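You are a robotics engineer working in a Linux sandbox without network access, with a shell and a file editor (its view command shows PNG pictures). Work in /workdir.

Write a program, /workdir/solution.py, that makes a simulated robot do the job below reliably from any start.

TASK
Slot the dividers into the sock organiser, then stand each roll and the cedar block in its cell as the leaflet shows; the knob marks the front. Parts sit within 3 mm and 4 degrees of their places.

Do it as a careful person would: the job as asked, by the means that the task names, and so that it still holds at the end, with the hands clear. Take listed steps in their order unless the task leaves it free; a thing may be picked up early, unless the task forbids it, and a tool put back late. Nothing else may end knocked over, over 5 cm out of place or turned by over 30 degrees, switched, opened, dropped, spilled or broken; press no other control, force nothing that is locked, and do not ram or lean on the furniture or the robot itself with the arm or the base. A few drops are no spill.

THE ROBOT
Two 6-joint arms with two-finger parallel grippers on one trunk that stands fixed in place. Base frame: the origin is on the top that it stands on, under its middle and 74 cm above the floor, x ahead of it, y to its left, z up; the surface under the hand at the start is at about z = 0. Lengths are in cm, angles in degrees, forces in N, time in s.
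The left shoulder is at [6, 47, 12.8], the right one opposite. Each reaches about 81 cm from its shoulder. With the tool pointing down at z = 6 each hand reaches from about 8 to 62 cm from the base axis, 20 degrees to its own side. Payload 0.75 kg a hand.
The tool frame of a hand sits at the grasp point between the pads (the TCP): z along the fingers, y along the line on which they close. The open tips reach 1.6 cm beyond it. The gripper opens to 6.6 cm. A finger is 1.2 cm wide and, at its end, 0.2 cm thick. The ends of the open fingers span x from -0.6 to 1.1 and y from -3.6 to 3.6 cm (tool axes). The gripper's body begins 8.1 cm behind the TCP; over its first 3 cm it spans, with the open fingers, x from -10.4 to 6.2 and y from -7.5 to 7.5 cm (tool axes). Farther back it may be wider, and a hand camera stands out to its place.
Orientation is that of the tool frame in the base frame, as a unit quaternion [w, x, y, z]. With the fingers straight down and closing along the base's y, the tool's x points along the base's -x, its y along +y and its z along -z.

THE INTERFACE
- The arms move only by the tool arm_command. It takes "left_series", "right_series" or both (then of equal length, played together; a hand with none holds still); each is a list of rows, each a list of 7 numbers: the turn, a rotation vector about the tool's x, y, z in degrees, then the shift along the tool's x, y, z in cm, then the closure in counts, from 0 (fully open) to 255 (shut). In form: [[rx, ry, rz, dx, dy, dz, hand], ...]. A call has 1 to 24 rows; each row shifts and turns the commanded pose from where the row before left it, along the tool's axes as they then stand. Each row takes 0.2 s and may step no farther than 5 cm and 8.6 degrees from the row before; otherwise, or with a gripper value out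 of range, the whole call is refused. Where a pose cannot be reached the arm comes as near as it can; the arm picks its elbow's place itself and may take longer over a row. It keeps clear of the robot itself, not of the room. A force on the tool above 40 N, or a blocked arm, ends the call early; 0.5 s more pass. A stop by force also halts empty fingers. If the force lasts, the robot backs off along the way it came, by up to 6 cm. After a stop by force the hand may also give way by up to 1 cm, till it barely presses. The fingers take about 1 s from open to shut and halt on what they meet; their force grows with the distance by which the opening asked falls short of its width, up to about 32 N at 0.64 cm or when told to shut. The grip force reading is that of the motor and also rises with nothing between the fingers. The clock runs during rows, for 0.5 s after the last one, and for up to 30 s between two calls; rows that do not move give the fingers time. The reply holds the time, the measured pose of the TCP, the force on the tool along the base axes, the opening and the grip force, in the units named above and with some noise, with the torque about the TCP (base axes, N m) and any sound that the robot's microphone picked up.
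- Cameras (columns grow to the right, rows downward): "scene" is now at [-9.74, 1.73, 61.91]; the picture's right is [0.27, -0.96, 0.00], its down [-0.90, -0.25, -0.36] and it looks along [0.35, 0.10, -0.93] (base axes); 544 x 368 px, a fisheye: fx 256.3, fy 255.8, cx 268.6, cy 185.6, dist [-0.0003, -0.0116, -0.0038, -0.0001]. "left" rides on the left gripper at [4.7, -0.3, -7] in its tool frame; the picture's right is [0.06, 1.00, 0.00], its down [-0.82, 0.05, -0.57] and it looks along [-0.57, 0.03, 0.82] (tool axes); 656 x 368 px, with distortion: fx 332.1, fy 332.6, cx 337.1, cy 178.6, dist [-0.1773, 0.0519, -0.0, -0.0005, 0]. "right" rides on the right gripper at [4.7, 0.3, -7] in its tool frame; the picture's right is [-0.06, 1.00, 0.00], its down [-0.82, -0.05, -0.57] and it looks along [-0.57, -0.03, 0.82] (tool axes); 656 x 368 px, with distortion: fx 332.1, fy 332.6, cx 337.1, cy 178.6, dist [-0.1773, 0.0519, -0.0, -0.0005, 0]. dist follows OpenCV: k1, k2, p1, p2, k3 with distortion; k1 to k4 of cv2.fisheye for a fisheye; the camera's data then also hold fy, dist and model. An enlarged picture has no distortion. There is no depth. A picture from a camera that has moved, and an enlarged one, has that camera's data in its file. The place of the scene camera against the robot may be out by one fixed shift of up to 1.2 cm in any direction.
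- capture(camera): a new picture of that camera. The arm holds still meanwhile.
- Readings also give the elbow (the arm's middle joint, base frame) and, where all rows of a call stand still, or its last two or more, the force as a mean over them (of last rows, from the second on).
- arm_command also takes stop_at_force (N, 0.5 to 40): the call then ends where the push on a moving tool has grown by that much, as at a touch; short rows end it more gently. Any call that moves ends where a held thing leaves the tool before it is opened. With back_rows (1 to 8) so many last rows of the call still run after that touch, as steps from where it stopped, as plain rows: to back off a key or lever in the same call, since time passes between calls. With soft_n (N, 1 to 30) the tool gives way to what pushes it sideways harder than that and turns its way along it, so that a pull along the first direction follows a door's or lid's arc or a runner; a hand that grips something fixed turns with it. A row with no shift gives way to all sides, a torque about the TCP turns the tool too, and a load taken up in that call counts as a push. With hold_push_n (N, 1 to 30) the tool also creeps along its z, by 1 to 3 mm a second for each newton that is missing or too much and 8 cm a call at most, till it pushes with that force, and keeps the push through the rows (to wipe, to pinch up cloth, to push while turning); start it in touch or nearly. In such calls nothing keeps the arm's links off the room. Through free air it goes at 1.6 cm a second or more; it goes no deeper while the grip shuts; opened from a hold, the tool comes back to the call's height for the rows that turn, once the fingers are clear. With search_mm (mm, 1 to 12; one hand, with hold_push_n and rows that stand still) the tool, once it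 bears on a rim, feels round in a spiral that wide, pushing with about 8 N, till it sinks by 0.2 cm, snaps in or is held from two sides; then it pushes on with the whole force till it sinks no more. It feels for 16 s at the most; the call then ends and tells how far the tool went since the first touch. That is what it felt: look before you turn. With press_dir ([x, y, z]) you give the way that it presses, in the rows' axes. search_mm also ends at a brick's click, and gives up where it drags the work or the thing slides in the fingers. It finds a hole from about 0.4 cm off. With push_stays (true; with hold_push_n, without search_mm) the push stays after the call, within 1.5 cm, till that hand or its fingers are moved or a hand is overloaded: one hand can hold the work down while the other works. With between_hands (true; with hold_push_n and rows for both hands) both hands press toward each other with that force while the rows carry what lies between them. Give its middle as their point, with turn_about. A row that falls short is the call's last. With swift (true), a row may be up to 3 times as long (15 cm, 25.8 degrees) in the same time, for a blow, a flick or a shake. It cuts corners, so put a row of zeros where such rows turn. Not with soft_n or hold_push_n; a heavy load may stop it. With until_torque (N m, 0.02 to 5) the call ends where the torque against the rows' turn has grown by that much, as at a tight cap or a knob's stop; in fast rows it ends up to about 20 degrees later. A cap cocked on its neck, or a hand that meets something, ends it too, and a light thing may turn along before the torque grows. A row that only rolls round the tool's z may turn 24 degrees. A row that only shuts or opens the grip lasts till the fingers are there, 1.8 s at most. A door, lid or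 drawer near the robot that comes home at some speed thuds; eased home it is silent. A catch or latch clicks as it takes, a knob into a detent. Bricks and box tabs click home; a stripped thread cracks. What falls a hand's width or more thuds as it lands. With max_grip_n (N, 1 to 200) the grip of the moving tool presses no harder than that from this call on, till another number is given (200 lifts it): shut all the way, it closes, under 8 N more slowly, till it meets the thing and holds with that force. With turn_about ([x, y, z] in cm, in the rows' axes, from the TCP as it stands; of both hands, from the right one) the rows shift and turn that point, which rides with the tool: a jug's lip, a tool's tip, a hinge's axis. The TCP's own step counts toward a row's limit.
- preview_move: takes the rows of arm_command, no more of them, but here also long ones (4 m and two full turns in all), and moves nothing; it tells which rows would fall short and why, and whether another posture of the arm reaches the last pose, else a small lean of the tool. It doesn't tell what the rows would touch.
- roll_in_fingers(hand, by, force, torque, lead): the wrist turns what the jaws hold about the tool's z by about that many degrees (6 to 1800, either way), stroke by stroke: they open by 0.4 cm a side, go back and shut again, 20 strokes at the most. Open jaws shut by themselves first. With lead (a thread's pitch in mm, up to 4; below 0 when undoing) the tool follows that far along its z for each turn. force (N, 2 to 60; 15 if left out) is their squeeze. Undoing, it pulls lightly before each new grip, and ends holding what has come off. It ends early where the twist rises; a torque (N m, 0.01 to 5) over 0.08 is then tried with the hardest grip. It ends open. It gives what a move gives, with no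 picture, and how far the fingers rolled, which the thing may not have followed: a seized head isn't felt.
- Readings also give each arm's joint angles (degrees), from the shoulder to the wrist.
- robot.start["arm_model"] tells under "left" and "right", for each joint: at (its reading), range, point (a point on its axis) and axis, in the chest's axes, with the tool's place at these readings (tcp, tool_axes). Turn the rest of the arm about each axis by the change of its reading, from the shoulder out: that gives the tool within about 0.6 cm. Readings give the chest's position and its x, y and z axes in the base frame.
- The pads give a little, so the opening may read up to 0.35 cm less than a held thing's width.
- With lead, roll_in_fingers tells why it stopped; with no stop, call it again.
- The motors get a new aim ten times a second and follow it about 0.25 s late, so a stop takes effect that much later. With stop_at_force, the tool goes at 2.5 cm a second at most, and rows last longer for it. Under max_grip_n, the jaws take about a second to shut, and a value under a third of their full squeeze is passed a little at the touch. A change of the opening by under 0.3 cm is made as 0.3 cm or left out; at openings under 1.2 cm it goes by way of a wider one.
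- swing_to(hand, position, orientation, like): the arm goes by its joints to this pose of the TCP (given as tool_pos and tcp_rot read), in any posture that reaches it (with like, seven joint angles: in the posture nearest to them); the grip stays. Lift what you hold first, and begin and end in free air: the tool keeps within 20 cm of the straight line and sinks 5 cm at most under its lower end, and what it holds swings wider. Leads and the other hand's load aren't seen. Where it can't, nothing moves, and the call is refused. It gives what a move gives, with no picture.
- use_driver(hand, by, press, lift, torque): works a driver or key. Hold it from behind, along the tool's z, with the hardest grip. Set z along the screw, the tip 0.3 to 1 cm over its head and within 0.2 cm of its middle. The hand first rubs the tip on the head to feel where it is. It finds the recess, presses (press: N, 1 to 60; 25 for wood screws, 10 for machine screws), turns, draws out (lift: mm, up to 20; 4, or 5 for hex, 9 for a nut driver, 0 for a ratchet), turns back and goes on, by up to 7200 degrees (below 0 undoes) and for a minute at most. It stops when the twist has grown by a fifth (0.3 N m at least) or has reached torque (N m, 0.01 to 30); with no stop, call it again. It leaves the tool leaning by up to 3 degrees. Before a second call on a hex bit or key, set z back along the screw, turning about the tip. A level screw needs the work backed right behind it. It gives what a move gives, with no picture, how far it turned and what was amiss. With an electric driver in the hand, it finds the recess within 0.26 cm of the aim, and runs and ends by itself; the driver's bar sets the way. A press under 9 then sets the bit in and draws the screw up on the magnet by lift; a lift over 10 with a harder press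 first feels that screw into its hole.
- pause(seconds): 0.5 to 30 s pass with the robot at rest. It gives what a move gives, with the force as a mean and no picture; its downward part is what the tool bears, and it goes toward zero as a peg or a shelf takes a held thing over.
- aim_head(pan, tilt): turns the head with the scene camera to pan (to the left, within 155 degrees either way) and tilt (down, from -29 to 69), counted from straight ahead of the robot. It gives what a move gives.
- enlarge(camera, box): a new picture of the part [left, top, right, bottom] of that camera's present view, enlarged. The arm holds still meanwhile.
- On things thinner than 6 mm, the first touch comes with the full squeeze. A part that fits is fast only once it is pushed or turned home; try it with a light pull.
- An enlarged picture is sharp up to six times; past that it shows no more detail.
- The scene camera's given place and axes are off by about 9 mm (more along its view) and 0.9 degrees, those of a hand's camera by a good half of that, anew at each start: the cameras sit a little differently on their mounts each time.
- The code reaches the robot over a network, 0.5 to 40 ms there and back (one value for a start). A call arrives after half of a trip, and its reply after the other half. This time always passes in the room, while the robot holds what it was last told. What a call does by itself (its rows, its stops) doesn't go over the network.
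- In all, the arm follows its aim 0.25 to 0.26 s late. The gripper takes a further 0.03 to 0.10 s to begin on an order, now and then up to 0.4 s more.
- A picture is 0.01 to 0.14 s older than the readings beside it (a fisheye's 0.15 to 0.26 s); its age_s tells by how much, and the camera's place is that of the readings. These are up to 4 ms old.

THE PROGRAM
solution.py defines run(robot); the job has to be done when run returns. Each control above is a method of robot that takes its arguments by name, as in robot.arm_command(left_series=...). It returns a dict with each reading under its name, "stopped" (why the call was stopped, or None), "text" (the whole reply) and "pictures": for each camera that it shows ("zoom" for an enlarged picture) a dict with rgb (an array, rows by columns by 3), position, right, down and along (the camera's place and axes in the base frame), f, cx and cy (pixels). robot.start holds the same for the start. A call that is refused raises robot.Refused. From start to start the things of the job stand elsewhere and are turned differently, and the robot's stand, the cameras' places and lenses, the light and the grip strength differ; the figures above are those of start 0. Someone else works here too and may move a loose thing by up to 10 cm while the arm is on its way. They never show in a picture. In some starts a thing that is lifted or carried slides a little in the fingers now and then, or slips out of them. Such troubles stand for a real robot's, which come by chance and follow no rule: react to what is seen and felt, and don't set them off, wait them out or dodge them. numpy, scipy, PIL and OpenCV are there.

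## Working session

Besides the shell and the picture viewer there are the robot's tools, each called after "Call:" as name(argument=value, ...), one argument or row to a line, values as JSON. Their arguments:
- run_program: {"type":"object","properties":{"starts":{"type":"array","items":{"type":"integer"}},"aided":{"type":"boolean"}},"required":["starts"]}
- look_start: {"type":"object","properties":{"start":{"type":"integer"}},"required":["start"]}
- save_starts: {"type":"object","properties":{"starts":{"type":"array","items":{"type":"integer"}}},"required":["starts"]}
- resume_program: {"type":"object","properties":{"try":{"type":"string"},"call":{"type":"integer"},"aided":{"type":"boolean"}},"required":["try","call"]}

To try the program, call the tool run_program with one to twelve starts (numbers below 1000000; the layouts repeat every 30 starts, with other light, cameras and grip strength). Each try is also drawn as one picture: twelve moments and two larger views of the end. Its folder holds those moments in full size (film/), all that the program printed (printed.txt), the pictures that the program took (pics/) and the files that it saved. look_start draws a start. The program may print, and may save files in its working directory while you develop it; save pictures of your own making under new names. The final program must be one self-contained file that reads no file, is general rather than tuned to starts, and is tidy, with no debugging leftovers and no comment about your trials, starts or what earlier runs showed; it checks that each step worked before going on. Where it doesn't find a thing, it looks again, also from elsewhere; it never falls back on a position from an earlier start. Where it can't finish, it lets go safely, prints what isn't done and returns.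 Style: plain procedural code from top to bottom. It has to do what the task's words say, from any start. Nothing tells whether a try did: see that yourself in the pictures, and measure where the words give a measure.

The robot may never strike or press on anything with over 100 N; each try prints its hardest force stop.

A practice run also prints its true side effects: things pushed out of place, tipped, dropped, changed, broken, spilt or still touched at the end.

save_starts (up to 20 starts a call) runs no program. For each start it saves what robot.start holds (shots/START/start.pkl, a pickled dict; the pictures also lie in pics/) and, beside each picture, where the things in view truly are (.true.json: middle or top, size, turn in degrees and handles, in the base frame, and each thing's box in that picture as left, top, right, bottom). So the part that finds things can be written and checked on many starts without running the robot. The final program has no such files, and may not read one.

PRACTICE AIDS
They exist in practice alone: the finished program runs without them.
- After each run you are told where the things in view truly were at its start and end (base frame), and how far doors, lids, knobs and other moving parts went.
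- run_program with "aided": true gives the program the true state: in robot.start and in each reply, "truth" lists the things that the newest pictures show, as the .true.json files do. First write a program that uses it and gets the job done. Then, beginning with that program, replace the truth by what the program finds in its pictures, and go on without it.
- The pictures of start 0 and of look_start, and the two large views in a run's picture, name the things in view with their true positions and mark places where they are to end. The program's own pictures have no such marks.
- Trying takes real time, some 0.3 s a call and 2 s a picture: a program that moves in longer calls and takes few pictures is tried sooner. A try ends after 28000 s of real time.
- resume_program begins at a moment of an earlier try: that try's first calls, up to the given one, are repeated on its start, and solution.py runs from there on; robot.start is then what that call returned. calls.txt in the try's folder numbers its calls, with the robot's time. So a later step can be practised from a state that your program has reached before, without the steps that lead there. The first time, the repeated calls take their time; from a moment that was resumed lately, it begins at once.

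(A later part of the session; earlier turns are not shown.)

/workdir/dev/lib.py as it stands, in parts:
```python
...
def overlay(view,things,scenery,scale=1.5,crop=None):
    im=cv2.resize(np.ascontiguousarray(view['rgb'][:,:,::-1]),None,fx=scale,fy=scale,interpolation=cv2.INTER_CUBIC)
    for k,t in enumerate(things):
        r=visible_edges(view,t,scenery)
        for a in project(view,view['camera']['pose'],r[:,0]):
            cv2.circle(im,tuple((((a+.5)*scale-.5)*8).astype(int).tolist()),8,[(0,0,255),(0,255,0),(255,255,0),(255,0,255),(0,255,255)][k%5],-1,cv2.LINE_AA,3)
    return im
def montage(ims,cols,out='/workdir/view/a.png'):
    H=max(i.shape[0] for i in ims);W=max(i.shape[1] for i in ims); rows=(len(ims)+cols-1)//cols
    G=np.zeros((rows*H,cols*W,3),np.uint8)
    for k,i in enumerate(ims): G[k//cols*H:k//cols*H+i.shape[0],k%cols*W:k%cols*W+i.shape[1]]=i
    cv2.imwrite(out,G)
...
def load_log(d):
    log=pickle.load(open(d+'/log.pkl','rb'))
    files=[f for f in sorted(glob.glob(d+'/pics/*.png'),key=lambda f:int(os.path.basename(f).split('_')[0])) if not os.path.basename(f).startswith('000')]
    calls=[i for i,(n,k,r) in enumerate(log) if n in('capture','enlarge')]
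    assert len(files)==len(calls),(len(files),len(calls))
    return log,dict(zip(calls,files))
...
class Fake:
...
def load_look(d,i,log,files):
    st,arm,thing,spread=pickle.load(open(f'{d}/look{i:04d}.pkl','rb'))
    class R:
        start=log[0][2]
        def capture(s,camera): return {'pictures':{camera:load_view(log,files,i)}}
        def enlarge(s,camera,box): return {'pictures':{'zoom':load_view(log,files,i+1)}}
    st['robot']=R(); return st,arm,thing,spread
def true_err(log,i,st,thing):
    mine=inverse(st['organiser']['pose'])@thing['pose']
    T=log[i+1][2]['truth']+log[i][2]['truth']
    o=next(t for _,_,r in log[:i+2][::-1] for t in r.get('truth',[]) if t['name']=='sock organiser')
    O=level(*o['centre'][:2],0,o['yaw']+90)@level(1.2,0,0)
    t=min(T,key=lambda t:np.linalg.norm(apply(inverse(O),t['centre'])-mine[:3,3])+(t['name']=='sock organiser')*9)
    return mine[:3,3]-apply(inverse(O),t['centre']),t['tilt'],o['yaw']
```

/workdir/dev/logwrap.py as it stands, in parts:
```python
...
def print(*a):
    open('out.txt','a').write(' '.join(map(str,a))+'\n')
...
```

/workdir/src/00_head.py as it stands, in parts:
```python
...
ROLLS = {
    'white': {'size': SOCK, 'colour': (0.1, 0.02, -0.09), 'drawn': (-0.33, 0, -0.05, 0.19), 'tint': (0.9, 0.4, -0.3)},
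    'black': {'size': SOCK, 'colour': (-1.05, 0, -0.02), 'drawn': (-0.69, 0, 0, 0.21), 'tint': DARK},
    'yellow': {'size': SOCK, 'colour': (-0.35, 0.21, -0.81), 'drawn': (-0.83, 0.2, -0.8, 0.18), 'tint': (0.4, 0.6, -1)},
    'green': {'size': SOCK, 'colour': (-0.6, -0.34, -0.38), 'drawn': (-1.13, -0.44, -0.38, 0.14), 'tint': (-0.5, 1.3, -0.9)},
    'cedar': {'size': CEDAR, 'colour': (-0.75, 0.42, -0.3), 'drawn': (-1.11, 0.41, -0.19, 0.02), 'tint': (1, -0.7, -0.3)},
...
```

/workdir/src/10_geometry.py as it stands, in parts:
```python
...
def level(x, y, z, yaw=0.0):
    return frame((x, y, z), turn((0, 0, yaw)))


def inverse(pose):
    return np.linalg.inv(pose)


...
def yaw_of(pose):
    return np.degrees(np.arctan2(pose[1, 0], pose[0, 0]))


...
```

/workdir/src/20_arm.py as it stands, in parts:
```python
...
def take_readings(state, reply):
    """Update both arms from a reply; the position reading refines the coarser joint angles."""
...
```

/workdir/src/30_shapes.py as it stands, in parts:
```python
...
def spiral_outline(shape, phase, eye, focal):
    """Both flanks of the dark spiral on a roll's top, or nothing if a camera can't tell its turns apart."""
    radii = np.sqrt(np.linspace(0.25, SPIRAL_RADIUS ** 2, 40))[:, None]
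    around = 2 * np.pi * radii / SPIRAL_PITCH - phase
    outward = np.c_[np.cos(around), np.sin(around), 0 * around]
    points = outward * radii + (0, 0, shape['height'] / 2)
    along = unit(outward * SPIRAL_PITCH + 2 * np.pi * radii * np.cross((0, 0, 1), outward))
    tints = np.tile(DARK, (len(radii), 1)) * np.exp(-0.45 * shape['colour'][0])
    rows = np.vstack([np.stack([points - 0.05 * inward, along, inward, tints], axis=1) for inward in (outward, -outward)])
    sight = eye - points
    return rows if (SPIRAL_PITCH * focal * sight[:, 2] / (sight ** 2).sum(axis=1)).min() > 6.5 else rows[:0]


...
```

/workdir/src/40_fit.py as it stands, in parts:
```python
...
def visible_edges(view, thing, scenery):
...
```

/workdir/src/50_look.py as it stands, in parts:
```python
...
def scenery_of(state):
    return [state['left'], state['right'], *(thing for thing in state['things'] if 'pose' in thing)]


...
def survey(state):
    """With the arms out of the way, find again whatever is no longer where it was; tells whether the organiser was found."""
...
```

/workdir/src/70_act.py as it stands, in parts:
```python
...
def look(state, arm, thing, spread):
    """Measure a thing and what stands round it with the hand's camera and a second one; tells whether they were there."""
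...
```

```bash
cd /workdir && grep -c "===== [0-9]* short r" runs/02[012]*/out.txt | sed 's/runs.//;s/.out.txt//' | tr '\n' ' '; echo; for s in 15 17 10; do echo "## $s"; grep -E "^(look|LOOKFAIL|=====|RESULT).*black" runs/022_start$s/out.txt | cut -c1-125 | grep -v RESULT; grep "rate black" runs/022_start$s/out.txt | tail -2; done
```

```text
020_start1:1 020_start4:0 020_start5:2 020_start6:1 020_start7:1 020_start8:1 021_start10:0 021_start12:1 021_start13:0 021_start14:1 021_start15:1 021_start16:0 021_start4:0 021_start9:0 022_start10:0 022_start15:0 022_start16:0 022_start17:1 022_start18:0 022_start19:2 022_start20:0 022_start21:1 
## 15
===== 366 black r c4.1 al0.0 ti20 yaw15>46 [ 43. -36.]>[36.  6.]
look 372 black est [  5.9  -39.18   4.  ] lean 0.0 err [-0.1   0.02  0.  ] tilt 0 sup 0.65 
look 383 black est [-0.39  3.57 10.64] lean 0.7 err [-0.09 -0.23  0.04] tilt 1 sup 0.59 slid [0.1  0.04 0.15]
look 393 black est [0.05 3.39 5.68] lean 0.5 err [-0.15 -0.31 -0.02] tilt 1 sup 0.61 slid [0.01 0.01 0.14]
look 400 black est [0.02 3.54 4.37] lean 0.1 err [-0.08 -0.26 -0.03] tilt 0 sup 0.58 
===== 400 black r c7.6 al0.0 ti0 yaw45>76 [ 26. -28.]>[17.  3.]
look 405 black est [-10.43 -31.02   4.  ] lean 0.0 err [-0.03 -0.02  0.  ] tilt 0 sup 0.66 
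look 417 black est [-19.34   0.21  10.58] lean 0.4 err [-0.04  0.01  0.08] tilt 0 sup 0.63 slid [-0.05 -0.02 -0.13]
look 427 black est [-18.94  -0.     4.61] lean 0.1 err [-0.04  0.1   0.11] tilt 1 sup 0.59 slid [-0.02  0.02 -0.11]
look 433 black est [-18.94  -0.12   3.6 ] lean 0.1 err [-0.04  0.08 -0.  ] tilt 0 sup 0.58 
===== 433 black l c1.1 al0.0 ti0 yaw-59>-44 [17.  2.]>[36. 13.]
look 439 black est [-18.93  -0.15   3.6 ] lean 0.1 err [-0.03  0.05 -0.  ] tilt 0 sup 0.50 
look 450 black est [-0.09 10.18 11.41] lean 0.5 err [-0.09  0.08  0.11] tilt 1 sup 0.42 slid [ 0.08  0.07 -0.08]
look 458 black est [-0.05 10.57  5.6 ] lean 0.1 err [-0.05  0.07  0.1 ] tilt 0 sup 0.40 slid [-0.03  0.05 -0.05]
look 465 black est [ 0.01 10.48  4.36] lean 0.0 err [ 0.01 -0.02 -0.04] tilt 0 sup 0.48 
  rate black est [-0.13  3.72  4.37] lean 0.1 err [-0.23 -0.08 -0.03] tilt 0 0.65
  rate black est [-0.18 10.42  4.36] lean 0.0 err [-0.18 -0.08 -0.04] tilt 0 0.61
## 17
===== 445 black r c4.1 al0.0 ti20 yaw15>44 [ 43. -38.]>[38.  5.]
look 451 black est [  5.97 -39.15   4.  ] lean 0.0 err [-0.03  0.05  0.  ] tilt 0 sup 0.66 
look 461 black est [ 0.38  3.72 10.53] lean 0.4 err [ 0.08  0.22 -0.27] tilt 1 sup 0.61 slid [-0.13  0.17 -0.41]
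look 468 black est [0.07 3.66 8.59] lean 0.8 err [ 0.07  0.26 -0.31] tilt 1 sup 0.60 slid [ 0.   -0.   -0.07]
look 483 black est [-0.22  3.31  4.36] lean 0.3 err [-0.12  0.01 -0.04] tilt 0 sup 0.58 
===== 483 black l c1.8 al0.0 ti0 yaw-31>-46 [37.  4.]>[38.  5.]
look 490 black est [-0.25  3.31  4.36] lean 0.3 err [-0.15  0.01 -0.04] tilt 0 sup 0.58 
look 501 black est [-0.27  3.31 11.12] lean 0.2 err [-0.17  0.21  0.02] tilt 0 sup 0.52 slid [ 0.03 -0.05 -0.18]
look 512 black est [-0.03  3.67  5.62] lean 0.2 err [-0.13  0.27  0.02] tilt 0 sup 0.54 slid [-0.01  0.01 -0.1 ]
look 519 black est [0.16 3.58 4.37] lean 0.1 err [-0.14  0.28 -0.03] tilt 0 sup 0.51 
===== 519 black r c7.7 al0.0 ti0 yaw45>74 [ 27. -30.]>[19.  1.]
look 525 black est [-10.5  -30.98   4.  ] lean 0.0 err [-0.1   0.02  0.  ] tilt 0 sup 0.66 
look 535 black est [-18.59   0.1   10.96] lean 0.6 err [0.01 0.1  0.06] tilt 0 sup 0.60 slid [ 0.01 -0.07 -0.35]
look 546 black est [-19.07  -0.14   4.59] lean 0.5 err [-0.07 -0.04 -0.01] tilt 1 sup 0.55 slid [ 0.   -0.01 -0.12]
look 552 black est [-19.02  -0.05   3.6 ] lean 0.0 err [-0.02 -0.05 -0.  ] tilt 0 sup 0.54 
===== 552 black l c1.0 al0.0 ti0 yaw-76>-45 [19.  1.]>[38. 12.]
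LOOKFAIL 559 black est [-19.02  -0.05   3.6 ] lean 0.0 err [ 2.08 -8.15 -0.  ] tilt 0 sup 0.03 
===== 567 black l c1.0 al0.0 ti0 yaw-75>-46 [16.  9.]>[38. 12.]
look 571 black est [-21.27   8.28   4.  ] lean 0.0 err [-0.17  0.18  0.4 ] tilt 0 sup 0.52 
look 582 black est [-0.56 10.39 11.28] lean 0.7 err [-0.36  0.29  0.38] tilt 1 sup 0.46 slid [0.18 0.03 0.47]
look 592 black est [-0.01 10.49  5.52] lean 0.3 err [-0.31  0.29  0.32] tilt 0 sup 0.51 slid [-0.01  0.04  0.08]
look 600 black est [ 0.23 10.31  4.38] lean 0.1 err [-0.17  0.01 -0.02] tilt 0 sup 0.48 
===== 600 black l c1.6 al0.0 ti0 yaw-46>-46 [38. 11.]>[38. 12.]
look 604 black est [ 0.21 10.34  4.38] lean 0.1 err [-0.19  0.04 -0.02] tilt 0 sup 0.55 
look 615 black est [-0.11 10.27 11.56] lean 0.6 err [-0.21  0.07 -0.04] tilt 0 sup 0.52 slid [ 0.04 -0.04 -0.36]
look 623 black est [ 0.02 10.39  5.45] lean 0.5 err [-0.18  0.09 -0.05] tilt 0 sup 0.55 slid [-0.03  0.03 -0.19]
look 630 black est [-0.01 10.47  4.37] lean 0.1 err [-0.11  0.07 -0.03] tilt 0 sup 0.56 
  rate black est [0.09 3.32 4.37] lean 0.1 err [-0.21  0.02 -0.03] tilt 0 0.68
  rate black est [-0.07 10.4   4.37] lean 0.1 err [-0.17 -0.   -0.03] tilt 0 0.58
## 10
===== 356 black r c8.5 al0.0 ti30 yaw15>60 [ 39. -38.]>[33. 12.]
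look 362 black est [  5.82 -39.11   4.  ] lean 0.0 err [-0.18  0.09  0.  ] tilt 0 sup 0.70 
look 372 black est [ 0.07 10.32 10.48] lean 0.9 err [-0.03 -0.28 -0.02] tilt 1 sup 0.38 slid [0.02 0.06 0.  ]
LOOKFAIL 381 black est [ 0.2  10.46  5.91] lean 0.8 err [-0.   -0.24  0.01] tilt 1 sup 0.31 slid [0. 0. 0.]
look 383 black est [ 0.11 10.13  5.85] lean 0.6 err [-0.09 -0.57 -0.05] tilt 1 sup 0.37 slid [ 0.19 -0.09  0.17]
look 394 black est [ 0.12 10.78  4.39] lean 0.1 err [ 0.02 -0.32 -0.01] tilt 0 sup 0.64 
===== 394 black l c1.6 al0.0 ti0 yaw-60>-45 [33. 12.]>[33. 12.]
look 400 black est [ 0.19 11.04  4.39] lean 0.1 err [ 0.09 -0.06 -0.01] tilt 0 sup 0.57 
look 412 black est [ 0.25 10.49 11.12] lean 0.4 err [ 0.05 -0.01  0.02] tilt 0 sup 0.49 slid [-0.01  0.02 -0.28]
look 420 black est [ 0.06 10.5   5.54] lean 0.1 err [0.06 0.   0.04] tilt 0 sup 0.49 slid [-0.02  0.03  0.  ]
look 427 black est [ 0.04 10.5   4.36] lean 0.1 err [ 0.04 -0.   -0.04] tilt 0 sup 0.57 
===== 427 black r c7.6 al0.0 ti15 yaw-75>45 [ 22. -30.]>[33.  5.]
look 433 black est [-10.45 -30.9    4.  ] lean 0.0 err [-0.05  0.1   0.  ] tilt 0 sup 0.70 
look 443 black est [ 0.13  3.2  10.29] lean 0.8 err [ 0.03 -0.2  -0.11] tilt 1 sup 0.55 slid [ 0.01  0.06 -0.17]
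look 452 black est [-0.11  3.52  5.78] lean 0.7 err [-0.01 -0.18 -0.12] tilt 0 sup 0.58 slid [-0.02  0.03 -0.1 ]
look 459 black est [-0.12  3.35  4.37] lean 0.1 err [-0.02 -0.25 -0.03] tilt 0 sup 0.59 
===== 750 black l c1.7 al0.0 ti0 yaw-45>-45 [33.  5.]>[33.  5.]
look 754 black est [-0.07  3.54  4.37] lean 0.1 err [ 0.03 -0.06 -0.03] tilt 0 sup 0.55 
look 764 black est [-0.5   3.97 11.41] lean 0.2 err [-0.5   0.47  1.01] tilt 1 sup 0.40 slid [ 0.81 -0.01  0.3 ]
LOOKFAIL 774 black est [0.02 3.6  5.63] lean 0.0 err [-0.58  0.5   0.93] tilt 1 sup 0.27 slid [0. 0. 0.]
LOOKFAIL 776 black est [0.02 3.6  5.63] lean 0.0 err [-0.58  0.5   0.93] tilt 1 sup 0.29 slid [0. 0. 0.]
===== 793 black l c1.6 al0.0 ti0 yaw-30>-45 [33.  4.]>[33.  5.]
look 798 black est [0.5  2.91 4.37] lean 0.1 err [-0.   -0.09 -0.03] tilt 0 sup 0.56 
look 809 black est [ 0.13  3.49 11.23] lean 0.1 err [ 0.13 -0.11 -0.07] tilt 1 sup 0.48 slid [-0.02  0.07 -0.28]
look 817 black est [-0.09  3.6   5.67] lean 0.2 err [ 0.11 -0.1  -0.13] tilt 0 sup 0.51 slid [ 0.03 -0.02  0.12]
look 825 black est [-0.11  3.62  4.38] lean 0.3 err [ 0.09 -0.08 -0.02] tilt 0 sup 0.53 
===== 833 black l c1.7 al0.0 ti0 yaw-45>-45 [33.  5.]>[33.  5.]
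look 837 black est [-0.11  3.62  4.38] lean 0.3 err [ 0.09 -0.08 -0.02] tilt 0 sup 0.56 
look 847 black est [-0.07  3.22 10.97] lean 0.3 err [ 0.13 -0.18 -0.13] tilt 0 sup 0.49 slid [-0.07  0.09 -0.22]
look 855 black est [0.04 3.39 5.62] lean 0.3 err [ 0.04 -0.11 -0.08] tilt 0 sup 0.50 slid [ 0.03 -0.03  0.08]
look 862 black est [-0.06  3.56  4.37] lean 0.2 err [ 0.04 -0.04 -0.03] tilt 0 sup 0.57 
  rate black est [-0.14 10.41  4.36] lean 0.1 err [-0.14 -0.09 -0.04] tilt 0 0.57
  rate black est [-0.26  3.6   4.37] lean 0.2 err [-0.16 -0.   -0.03] tilt 0 0.71
```

```bash
cd /workdir && cat > dev/t9.py <<'E'
exec(open('dev/lib.py').read())
ims=[]
for s,i in [(15,400),(17,519),(10,459)]:
    d=f'runs/022_start{s}'; log,files=load_log(d)
    st,arm,thing,spread=load_look(d,i-2,log,files)
    views=[]
    _tp=take_picture
    def take_picture(*a): v=_tp(*a); views.append(v); return v
    ok=look(st,arm,thing,spread); take_picture=_tp
    print(s,i,arm['name'],'phase' in thing,true_err(log,i-2+1,st,thing),[len(visible_edges(v,thing,scenery_of(st))) for v in views])
    for v in views:
        v2={**v,'rgb':np.clip((v['rgb']/255.)**0.6*255*1.2,0,255).astype(np.uint8)}
        im=overlay(v2,[thing,st['organiser']]+[t for t in st['things'][1:6]],scenery_of(st),1.0)
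        ims.append(im[:420,:660])
montage(ims,2)
E
python3 dev/t9.py
```

```text
15 400 right True (array([-0.08, -0.26, -0.03]), 0, -90.0) [116, 27]
17 519 left True (array([-0.14,  0.28, -0.03]), 0, -90.0) [134, 34]
10 459 right True (array([-0.02, -0.25, -0.03]), 0, -90.0) [123, 22]
```

View /workdir/view/a.png

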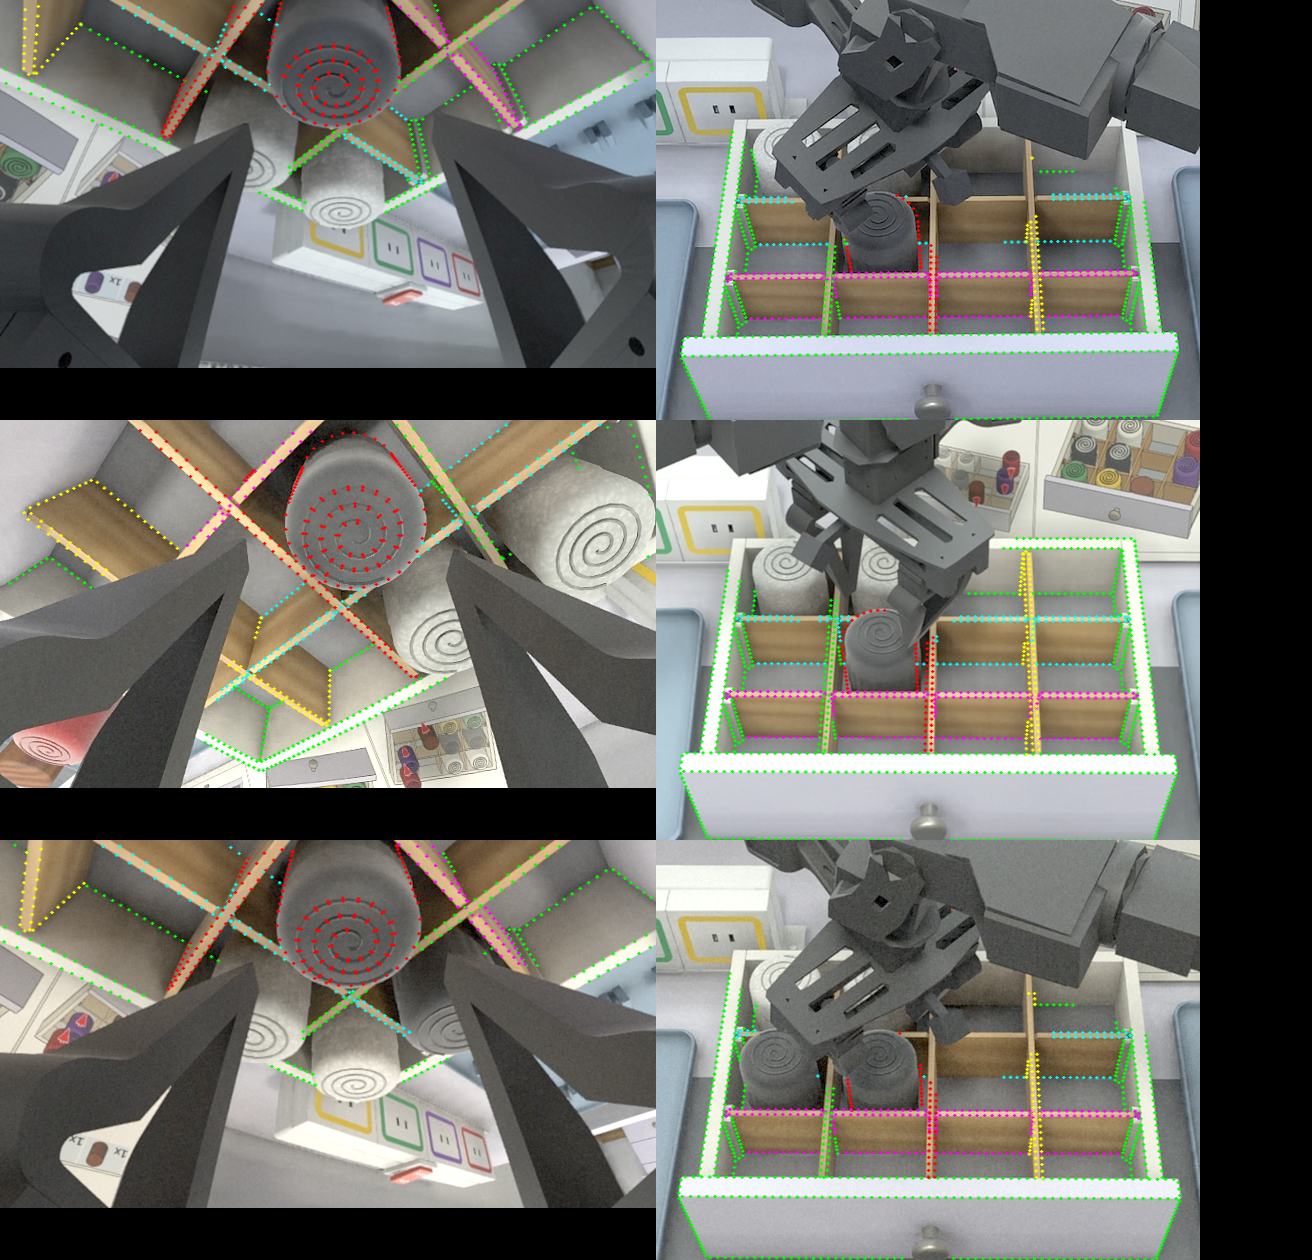

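```bash
cd /workdir && cat > dev/st1.py <<'E'
import re,glob,collections,sys,numpy as np
np.set_printoptions(precision=2,suppress=True)
R=collections.defaultdict(list)
for f in sorted(glob.glob('/workdir/runs/'+sys.argv[1]+'*/out.txt')):
    if '021_start15' in f or '021_start16' in f or '022_start19' in f: continue
    L=open(f).read().split('\n'); last={}
    for l in L:
        if l.startswith('====='): hand=l.split()[3]
        m=re.match(r'(  rate|RESULT \d+ None \w+) (\w+) est \[(.*?)\] lean \S+ err \[(.*?)\] tilt',l)
        if m:
            p,e=np.array(m[3].split(),float),np.array(m[4].split(),float)
            if abs(p[0])<10 and abs(p[1])<14 and np.linalg.norm(e)<0.6:
                if m[1]=='  rate': last[m[2],round(p[0]/3.3),round(p[1]/3.5)]=e
                else: R['release',m[2],hand].append(e)
    for k,e in last.items(): R['scene',k[0],''].append(e)
for k in sorted(R):
    v=np.array(R[k]); print(k,len(v),'mean',v.mean(0),'sd',v.std(0),'max',np.hypot(*v[:,:2].T).max().round(2))
E
python3 dev/st1.py '02[012]'
```

```text
('release', 'black', 'l') 46 mean [-0.03 -0.   -0.04] sd [0.07 0.08 0.01] max 0.31
('release', 'black', 'r') 22 mean [-0.06 -0.17 -0.04] sd [0.05 0.1  0.01] max 0.33
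('release', 'cedar', 'r') 19 mean [ 0.01 -0.04 -0.01] sd [0.07 0.11 0.01] max 0.24
('release', 'green', 'l') 20 mean [-0.02 -0.03 -0.04] sd [0.04 0.06 0.02] max 0.12
('release', 'green', 'r') 1 mean [-0.06 -0.09 -0.02] sd [0. 0. 0.] max 0.11
('release', 'long', 'l') 38 mean [-0.02 -0.01 -0.06] sd [0.03 0.03 0.04] max 0.08
('release', 'long', 'r') 4 mean [-0.03  0.01 -0.09] sd [0.03 0.18 0.03] max 0.2
('release', 'purple', 'r') 25 mean [-0.01 -0.1  -0.02] sd [0.06 0.1  0.01] max 0.31
('release', 'red', 'r') 20 mean [-0.09 -0.01 -0.03] sd [0.03 0.07 0.02] max 0.19
('release', 'short', 'l') 57 mean [-0.03 -0.   -0.16] sd [0.06 0.12 0.03] max 0.32
('release', 'short', 'r') 10 mean [ 0.03 -0.   -0.15] sd [0.07 0.04 0.03] max 0.14
('release', 'white', 'l') 25 mean [-0.05  0.01 -0.01] sd [0.05 0.11 0.01] max 0.35
('release', 'white', 'r') 20 mean [-0.15 -0.15 -0.04] sd [0.04 0.11 0.01] max 0.41
('release', 'yellow', 'l') 5 mean [-0.03  0.04 -0.03] sd [0.06 0.08 0.01] max 0.15
('release', 'yellow', 'r') 17 mean [-0.   -0.07 -0.02] sd [0.07 0.13 0.01] max 0.25
('scene', 'black', '') 37 mean [-0.15 -0.07 -0.04] sd [0.06 0.1  0.01] max 0.6
('scene', 'cedar', '') 19 mean [ 0.05 -0.02 -0.01] sd [0.05 0.04 0.01] max 0.19
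('scene', 'green', '') 19 mean [-0.05 -0.05 -0.04] sd [0.05 0.03 0.02] max 0.15
('scene', 'long', '') 38 mean [-0.01  0.05 -0.06] sd [0.04 0.29 0.04] max 0.5
('scene', 'purple', '') 19 mean [-0.06  0.02 -0.02] sd [0.04 0.04 0.01] max 0.14
('scene', 'red', '') 19 mean [-0.11  0.02 -0.03] sd [0.04 0.04 0.02] max 0.21
('scene', 'short', '') 57 mean [-0.16  0.01 -0.16] sd [0.1  0.03 0.03] max 0.57
('scene', 'white', '') 38 mean [-0.02  0.   -0.02] sd [0.05 0.03 0.02] max 0.12
('scene', 'yellow', '') 19 mean [-0.05 -0.01 -0.02] sd [0.03 0.04 0.02] max 0.12
```

```bash
cd /workdir && cat > dev/t10.py <<'E'
exec(open('dev/lib.py').read())
import re,collections
mode=sys.argv[1]
if len(sys.argv)>2: exec(open(sys.argv[2]).read())
R=collections.defaultdict(list)
for d in sorted(glob.glob('runs/022_*'))+['runs/021_start%d'%s for s in (4,9,12,13,14)]:
    if d.endswith('start19'): continue
    log,files=load_log(d)
    for l in open(d+'/out.txt'):
        m=re.match(r'RESULT (\d+) None \w+ (\w+) est \[(.*?)\]',l)
        if not m or m[2] not in ROLLS or abs(float(m[3].split()[0]))>10: continue
        i=int(m[1])-2
        st,arm,thing,spread=load_look(d,i,log,files)
        if arm['name']=='left' and m[2] in('green','yellow'): continue
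        for t in st['things'][1:6]:
            p=inverse(st['organiser']['pose'])@t['pose']
            if mode=='z': t['pose']=st['organiser']['pose']@level(*p[:2,3],t['place'][2,3],yaw_of(p))
            if mode=='all': t['pose']=st['organiser']['pose']@t['place']
        ok=look(st,arm,thing,spread)
        R[m[2],arm['name']].append(true_err(log,i,st,thing)[0])
for k in sorted(R):
    v=np.array(R[k]); print(mode,k,len(v),'mean',v.mean(0),'sd',v.std(0),'max',np.hypot(*v[:,:2].T).max().round(2))
v=np.vstack(list(R.values())); print(mode,'rms',np.sqrt((v[:,:2]**2).sum(1).mean()).round(3))
E
(python3 dev/t10.py none > /tmp/a.txt; python3 dev/t10.py z >> /tmp/a.txt) & python3 dev/t10.py all > /tmp/b.txt; wait; cat /tmp/a.txt /tmp/b.txt
```

```text
none ('black', 'left') 19 mean [-0.02  0.03 -0.03] sd [0.08 0.1  0.01] max 0.31
none ('black', 'right') 14 mean [-0.06 -0.15 -0.04] sd [0.04 0.11 0.01] max 0.33
none ('cedar', 'right') 12 mean [ 0.01 -0.03 -0.01] sd [0.07 0.11 0.01] max 0.2
none ('green', 'right') 1 mean [-0.06 -0.09 -0.02] sd [0. 0. 0.] max 0.1
none ('purple', 'right') 15 mean [-0.02 -0.1  -0.02] sd [0.06 0.12 0.01] max 0.3
none ('red', 'right') 12 mean [-0.09 -0.02 -0.03] sd [0.03 0.08 0.01] max 0.19
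none ('white', 'left') 16 mean [-0.05 -0.01 -0.01] sd [0.04 0.11 0.01] max 0.28
none ('white', 'right') 12 mean [-0.15 -0.13 -0.04] sd [0.05 0.13 0.01] max 0.41
none ('yellow', 'right') 10 mean [ 0.   -0.06 -0.02] sd [0.07 0.14 0.01] max 0.23
none rms 0.163
z ('black', 'left') 19 mean [-0.    0.01 -0.03] sd [0.08 0.09 0.01] max 0.24
z ('black', 'right') 14 mean [-0.04 -0.12 -0.03] sd [0.05 0.12 0.01] max 0.33
z ('cedar', 'right') 12 mean [ 0.01  0.   -0.01] sd [0.08 0.1  0.  ] max 0.21
z ('green', 'right') 1 mean [-0.05 -0.1  -0.01] sd [0. 0. 0.] max 0.11
z ('purple', 'right') 15 mean [-0.   -0.04 -0.02] sd [0.06 0.09 0.01] max 0.22
z ('red', 'right') 12 mean [-0.08  0.02 -0.02] sd [0.04 0.07 0.01] max 0.17
z ('white', 'left') 16 mean [-0.05 -0.05 -0.  ] sd [0.04 0.1  0.01] max 0.29
z ('white', 'right') 12 mean [-0.14 -0.09 -0.04] sd [0.05 0.12 0.01] max 0.4
z ('yellow', 'right') 10 mean [ 0.01 -0.05 -0.02] sd [0.06 0.13 0.02] max 0.22
z rms 0.146
all ('black', 'left') 19 mean [ 0.    0.01 -0.03] sd [0.07 0.07 0.01] max 0.18
all ('black', 'right') 14 mean [-0.04 -0.1  -0.04] sd [0.04 0.1  0.01] max 0.29
all ('cedar', 'right') 12 mean [ 0.01  0.01 -0.01] sd [0.05 0.08 0.  ] max 0.14
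all ('green', 'right') 1 mean [-0.04 -0.11 -0.01] sd [0. 0. 0.] max 0.12
all ('purple', 'right') 15 mean [-0.   -0.03 -0.01] sd [0.05 0.08 0.01] max 0.16
all ('red', 'right') 12 mean [-0.09  0.03 -0.02] sd [0.03 0.07 0.01] max 0.19
all ('white', 'left') 16 mean [-0.04 -0.   -0.01] sd [0.04 0.09 0.01] max 0.19
all ('white', 'right') 12 mean [-0.14 -0.09 -0.04] sd [0.04 0.1  0.01] max 0.33
all ('yellow', 'right') 10 mean [ 0.01 -0.05 -0.02] sd [0.04 0.1  0.01] max 0.17
all rms 0.125
```

```bash
cd /workdir && cat > dev/t11.py <<'E'
exec(open('dev/lib.py').read())
import re,collections
if len(sys.argv)>1: exec(open(sys.argv[1]).read())
R=collections.defaultdict(list); ims=[]
for d in sorted(glob.glob('runs/022_*'))+['runs/021_start%d'%s for s in (4,9,12,13,14)]:
    if d.endswith('start19'): continue
    log,files=load_log(d)
    f=sorted(glob.glob(d+'/look*.pkl'))[-1]
    st,arm,thing,spread=pickle.load(open(f,'rb'))
    thing['placed']=True; thing['carrier']=st['organiser']
    n=len(log)-1
    fk=Fake(d,n-6); st['robot']=fk
    take_readings(st,next(r for nm,k,r in log[::-1] if nm=='arm_command'))
    park=lambda *a:None
    for t in st['things'][1:6]: t['pose']=st['organiser']['pose']@t['place']
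    _rate=rate; seen=[]
    def rate(s,views,t): seen.append(views); return _rate(s,views,t)
    survey(st); rate=_rate
    for t in st['things'][1:]:
        if 'pose' in t: R[t['kind']].append(np.r_[true_err(log,n-3,st,t)[0],t['support'],'phase' in t])
    if len(ims)<2:
        v=seen[0][0]; v2={**v,'rgb':np.clip((v['rgb']/255.)**0.6*255*1.2,0,255).astype(np.uint8)}
        ims.append(overlay(v2,st['things'][6:],scenery_of(st),2.4)[200:860])
for k in sorted(R):
    v=np.array(R[k]); print(k,len(v),'mean',v.mean(0),'sd',v.std(0)[:3],'max',np.hypot(*v[:,:2].T).max().round(2))
montage(ims,1)
E
python3 dev/t11.py
```

```text
black 24 mean [-0.16 -0.06 -0.04  0.53  1.  ] sd [0.06 0.06 0.01] max 0.24
cedar 12 mean [ 0.03 -0.01 -0.01  0.57  0.  ] sd [0.05 0.02 0.01] max 0.14
green 12 mean [-0.05 -0.05 -0.04  0.65  1.  ] sd [0.03 0.03 0.02] max 0.15
long 24 mean [ 0.    0.01 -0.02  0.7   0.  ] sd [0.05 0.09 0.  ] max 0.12
purple 12 mean [-0.06  0.02 -0.02  0.68  1.  ] sd [0.04 0.04 0.01] max 0.14
red 12 mean [-0.11  0.02 -0.03  0.81  1.  ] sd [0.03 0.03 0.01] max 0.16
short 36 mean [ 0.01  0.03 -0.02  0.8   0.  ] sd [0.04 0.08 0.  ] max 0.22
white 24 mean [-0.    0.01 -0.02  0.62  1.  ] sd [0.04 0.04 0.02] max 0.1
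yellow 12 mean [-0.04 -0.02 -0.03  0.69  1.  ] sd [0.02 0.03 0.02] max 0.09
```

View /workdir/view/a.png

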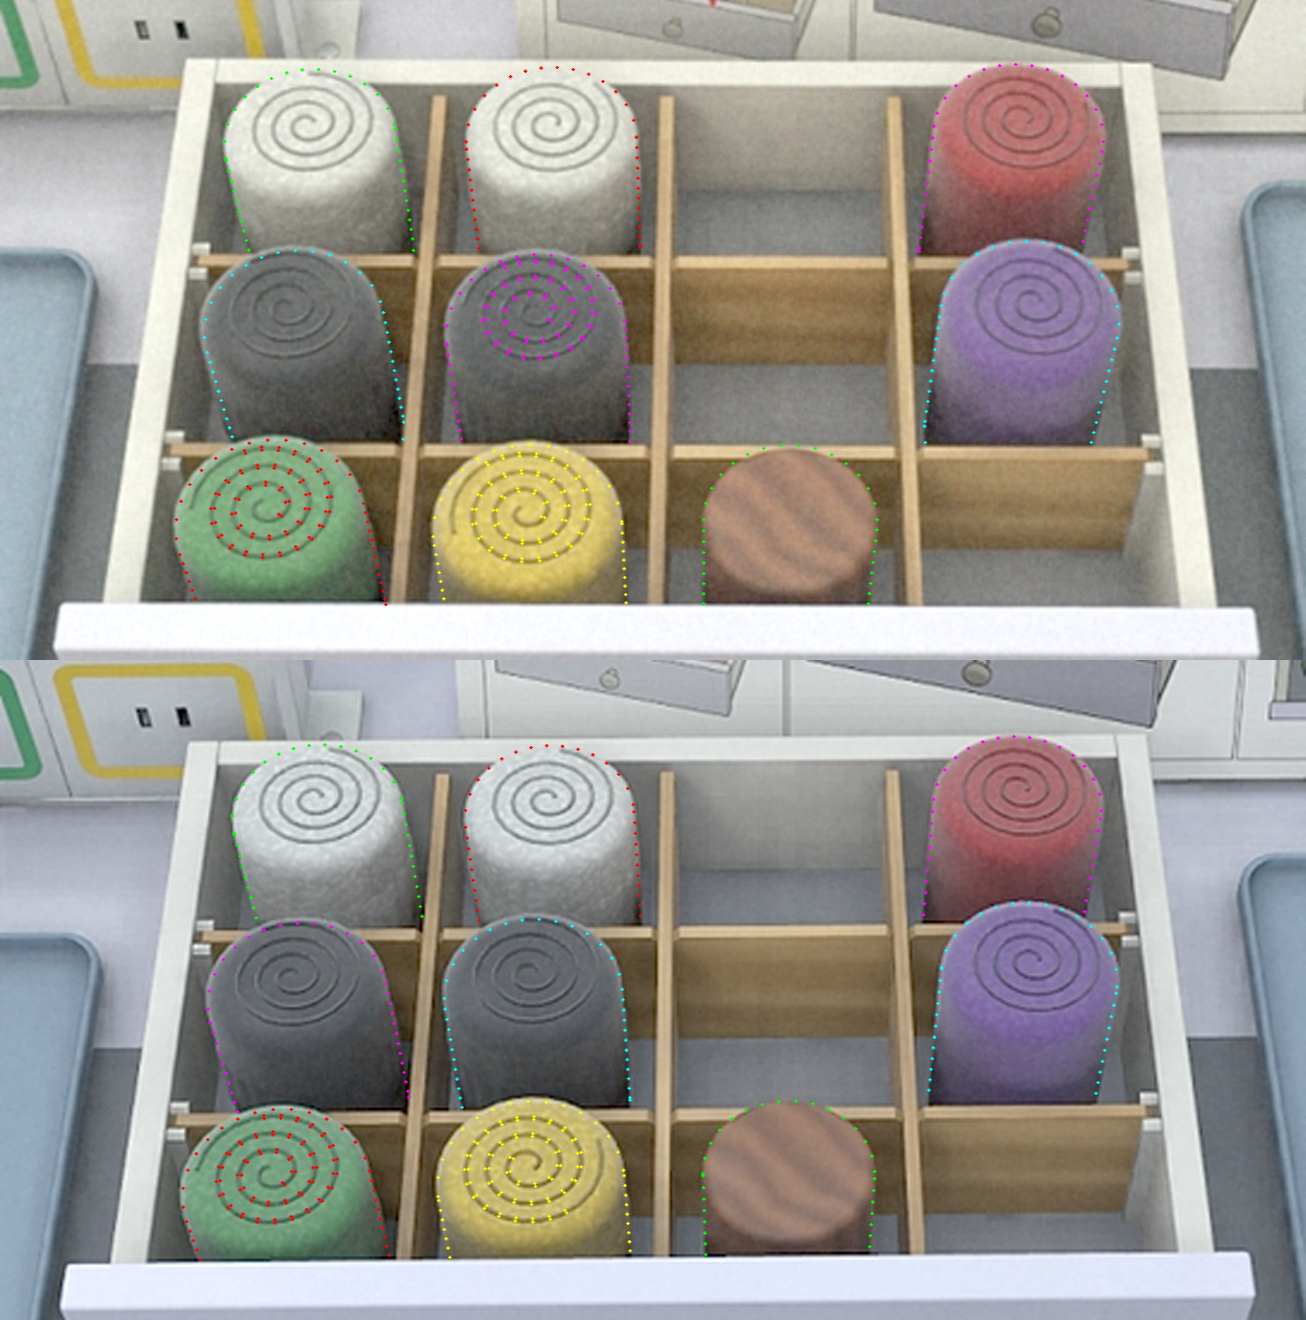

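```bash
cd /workdir && cat > /tmp/v1.py <<'E'
src=open('src/30_shapes.py').read().replace('.min() > 6.5','.min() > 4.5'); exec(src)
E
cat > /tmp/v2.py <<'E'
src=open('src/30_shapes.py').read().replace('.min() > 6.5','.min() > 4.5').replace("shape['height'] / 2)\n    along","shape['height'] / 2 - 0.05)\n    along"); exec(src)
E
python3 dev/t11.py /tmp/v1.py > /tmp/a.txt & python3 dev/t11.py /tmp/v2.py > /tmp/b.txt; wait; cat /tmp/a.txt; echo; cat /tmp/b.txt
```

```text
black 24 mean [-0.15 -0.05 -0.04  0.6   1.  ] sd [0.03 0.04 0.01] max 0.24
cedar 12 mean [ 0.03 -0.01 -0.01  0.57  0.  ] sd [0.05 0.02 0.01] max 0.14
green 12 mean [-0.05 -0.05 -0.04  0.69  1.  ] sd [0.03 0.03 0.02] max 0.15
long 24 mean [ 0.    0.01 -0.02  0.7   0.  ] sd [0.05 0.09 0.  ] max 0.12
purple 12 mean [-0.12  0.03 -0.02  0.7   1.  ] sd [0.03 0.04 0.01] max 0.19
red 12 mean [-0.16  0.03 -0.03  0.76  1.  ] sd [0.03 0.03 0.01] max 0.22
short 36 mean [ 0.01  0.03 -0.02  0.8   0.  ] sd [0.04 0.08 0.  ] max 0.22
white 24 mean [-0.17 -0.02 -0.02  0.67  1.  ] sd [0.03 0.04 0.02] max 0.24
yellow 12 mean [-0.05 -0.01 -0.03  0.72  1.  ] sd [0.02 0.03 0.02] max 0.09

black 24 mean [-0.13 -0.04 -0.04  0.59  1.  ] sd [0.03 0.04 0.01] max 0.21
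cedar 12 mean [ 0.03 -0.01 -0.01  0.57  0.  ] sd [0.05 0.02 0.01] max 0.14
green 12 mean [-0.03 -0.04 -0.04  0.69  1.  ] sd [0.03 0.03 0.02] max 0.13
long 24 mean [ 0.    0.01 -0.02  0.7   0.  ] sd [0.05 0.09 0.  ] max 0.12
purple 12 mean [-0.09  0.02 -0.02  0.72  1.  ] sd [0.03 0.04 0.01] max 0.16
red 12 mean [-0.13  0.02 -0.03  0.78  1.  ] sd [0.03 0.03 0.01] max 0.19
short 36 mean [ 0.01  0.03 -0.02  0.8   0.  ] sd [0.04 0.08 0.  ] max 0.22
white 24 mean [-0.12 -0.01 -0.02  0.68  1.  ] sd [0.03 0.04 0.02] max 0.18
yellow 12 mean [-0.02 -0.01 -0.03  0.73  1.  ] sd [0.02 0.03 0.02] max 0.06
```

```bash
cd /workdir && for z in 0.1 0.16; do cat > /tmp/v$z.py <<E
src=open('src/30_shapes.py').read().replace('.min() > 6.5','.min() > 4.5').replace("shape['height'] / 2)\n    along","shape['height'] / 2 - $z)\n    along"); exec(src)
E
(python3 dev/t11.py /tmp/v$z.py | grep -v "long\|short\|cedar"; python3 dev/t10.py all /tmp/v$z.py) > /tmp/r$z.txt & done; wait; cat /tmp/r0.1.txt; echo; cat /tmp/r0.16.txt
```

```text
black 24 mean [-0.09 -0.04 -0.04  0.58  1.  ] sd [0.03 0.04 0.01] max 0.17
green 12 mean [-0.   -0.03 -0.04  0.68  1.  ] sd [0.03 0.03 0.02] max 0.1
purple 12 mean [-0.06  0.02 -0.02  0.72  1.  ] sd [0.03 0.04 0.01] max 0.14
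red 12 mean [-0.11  0.02 -0.03  0.78  1.  ] sd [0.03 0.03 0.01] max 0.17
white 24 mean [-0.08 -0.01 -0.02  0.69  1.  ] sd [0.03 0.04 0.02] max 0.14
yellow 12 mean [ 0.01 -0.01 -0.03  0.73  1.  ] sd [0.03 0.03 0.02] max 0.07
all ('black', 'left') 19 mean [ 0.01 -0.03 -0.04] sd [0.07 0.07 0.01] max 0.17
all ('black', 'right') 14 mean [-0.01 -0.06 -0.03] sd [0.04 0.08 0.01] max 0.21
all ('cedar', 'right') 12 mean [ 0.01  0.01 -0.01] sd [0.06 0.08 0.  ] max 0.14
all ('green', 'right') 1 mean [ 0.  -0.1  0. ] sd [0. 0. 0.] max 0.1
all ('purple', 'right') 15 mean [ 0.02 -0.01 -0.01] sd [0.05 0.08 0.02] max 0.15
all ('red', 'right') 12 mean [-0.06  0.03 -0.02] sd [0.03 0.06 0.02] max 0.17
all ('white', 'left') 16 mean [-0.04 -0.04 -0.  ] sd [0.03 0.08 0.01] max 0.2
all ('white', 'right') 12 mean [-0.08 -0.04 -0.02] sd [0.05 0.09 0.01] max 0.26
all ('yellow', 'right') 10 mean [ 0.03 -0.05 -0.01] sd [0.03 0.1  0.02] max 0.18
all rms 0.106

black 24 mean [-0.05 -0.03 -0.04  0.56  1.  ] sd [0.03 0.04 0.01] max 0.13
green 12 mean [ 0.03 -0.02 -0.04  0.66  1.  ] sd [0.03 0.03 0.02] max 0.08
purple 12 mean [-0.03  0.01 -0.02  0.72  1.  ] sd [0.03 0.04 0.01] max 0.12
red 12 mean [-0.08  0.01 -0.03  0.77  1.  ] sd [0.03 0.03 0.01] max 0.14
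white 24 mean [-0.04 -0.   -0.02  0.69  1.  ] sd [0.03 0.04 0.02] max 0.1
yellow 12 mean [ 0.04 -0.   -0.03  0.73  1.  ] sd [0.03 0.03 0.02] max 0.1
all ('black', 'left') 19 mean [ 0.03 -0.03 -0.03] sd [0.07 0.08 0.01] max 0.2
all ('black', 'right') 14 mean [ 0.01 -0.03 -0.02] sd [0.04 0.08 0.01] max 0.18
all ('cedar', 'right') 12 mean [ 0.01  0.01 -0.01] sd [0.05 0.08 0.  ] max 0.14
all ('green', 'right') 1 mean [-0.02 -0.09 -0.  ] sd [0. 0. 0.] max 0.09
all ('purple', 'right') 15 mean [0.03 0.   0.  ] sd [0.05 0.07 0.02] max 0.16
all ('red', 'right') 12 mean [-0.05  0.03 -0.01] sd [0.03 0.06 0.02] max 0.16
all ('white', 'left') 16 mean [-0.03 -0.05  0.01] sd [0.03 0.08 0.01] max 0.21
all ('white', 'right') 12 mean [-0.05 -0.03 -0.01] sd [0.05 0.08 0.01] max 0.22
all ('yellow', 'right') 10 mean [ 0.04 -0.04 -0.  ] sd [0.04 0.09 0.02] max 0.19
all rms 0.103
```

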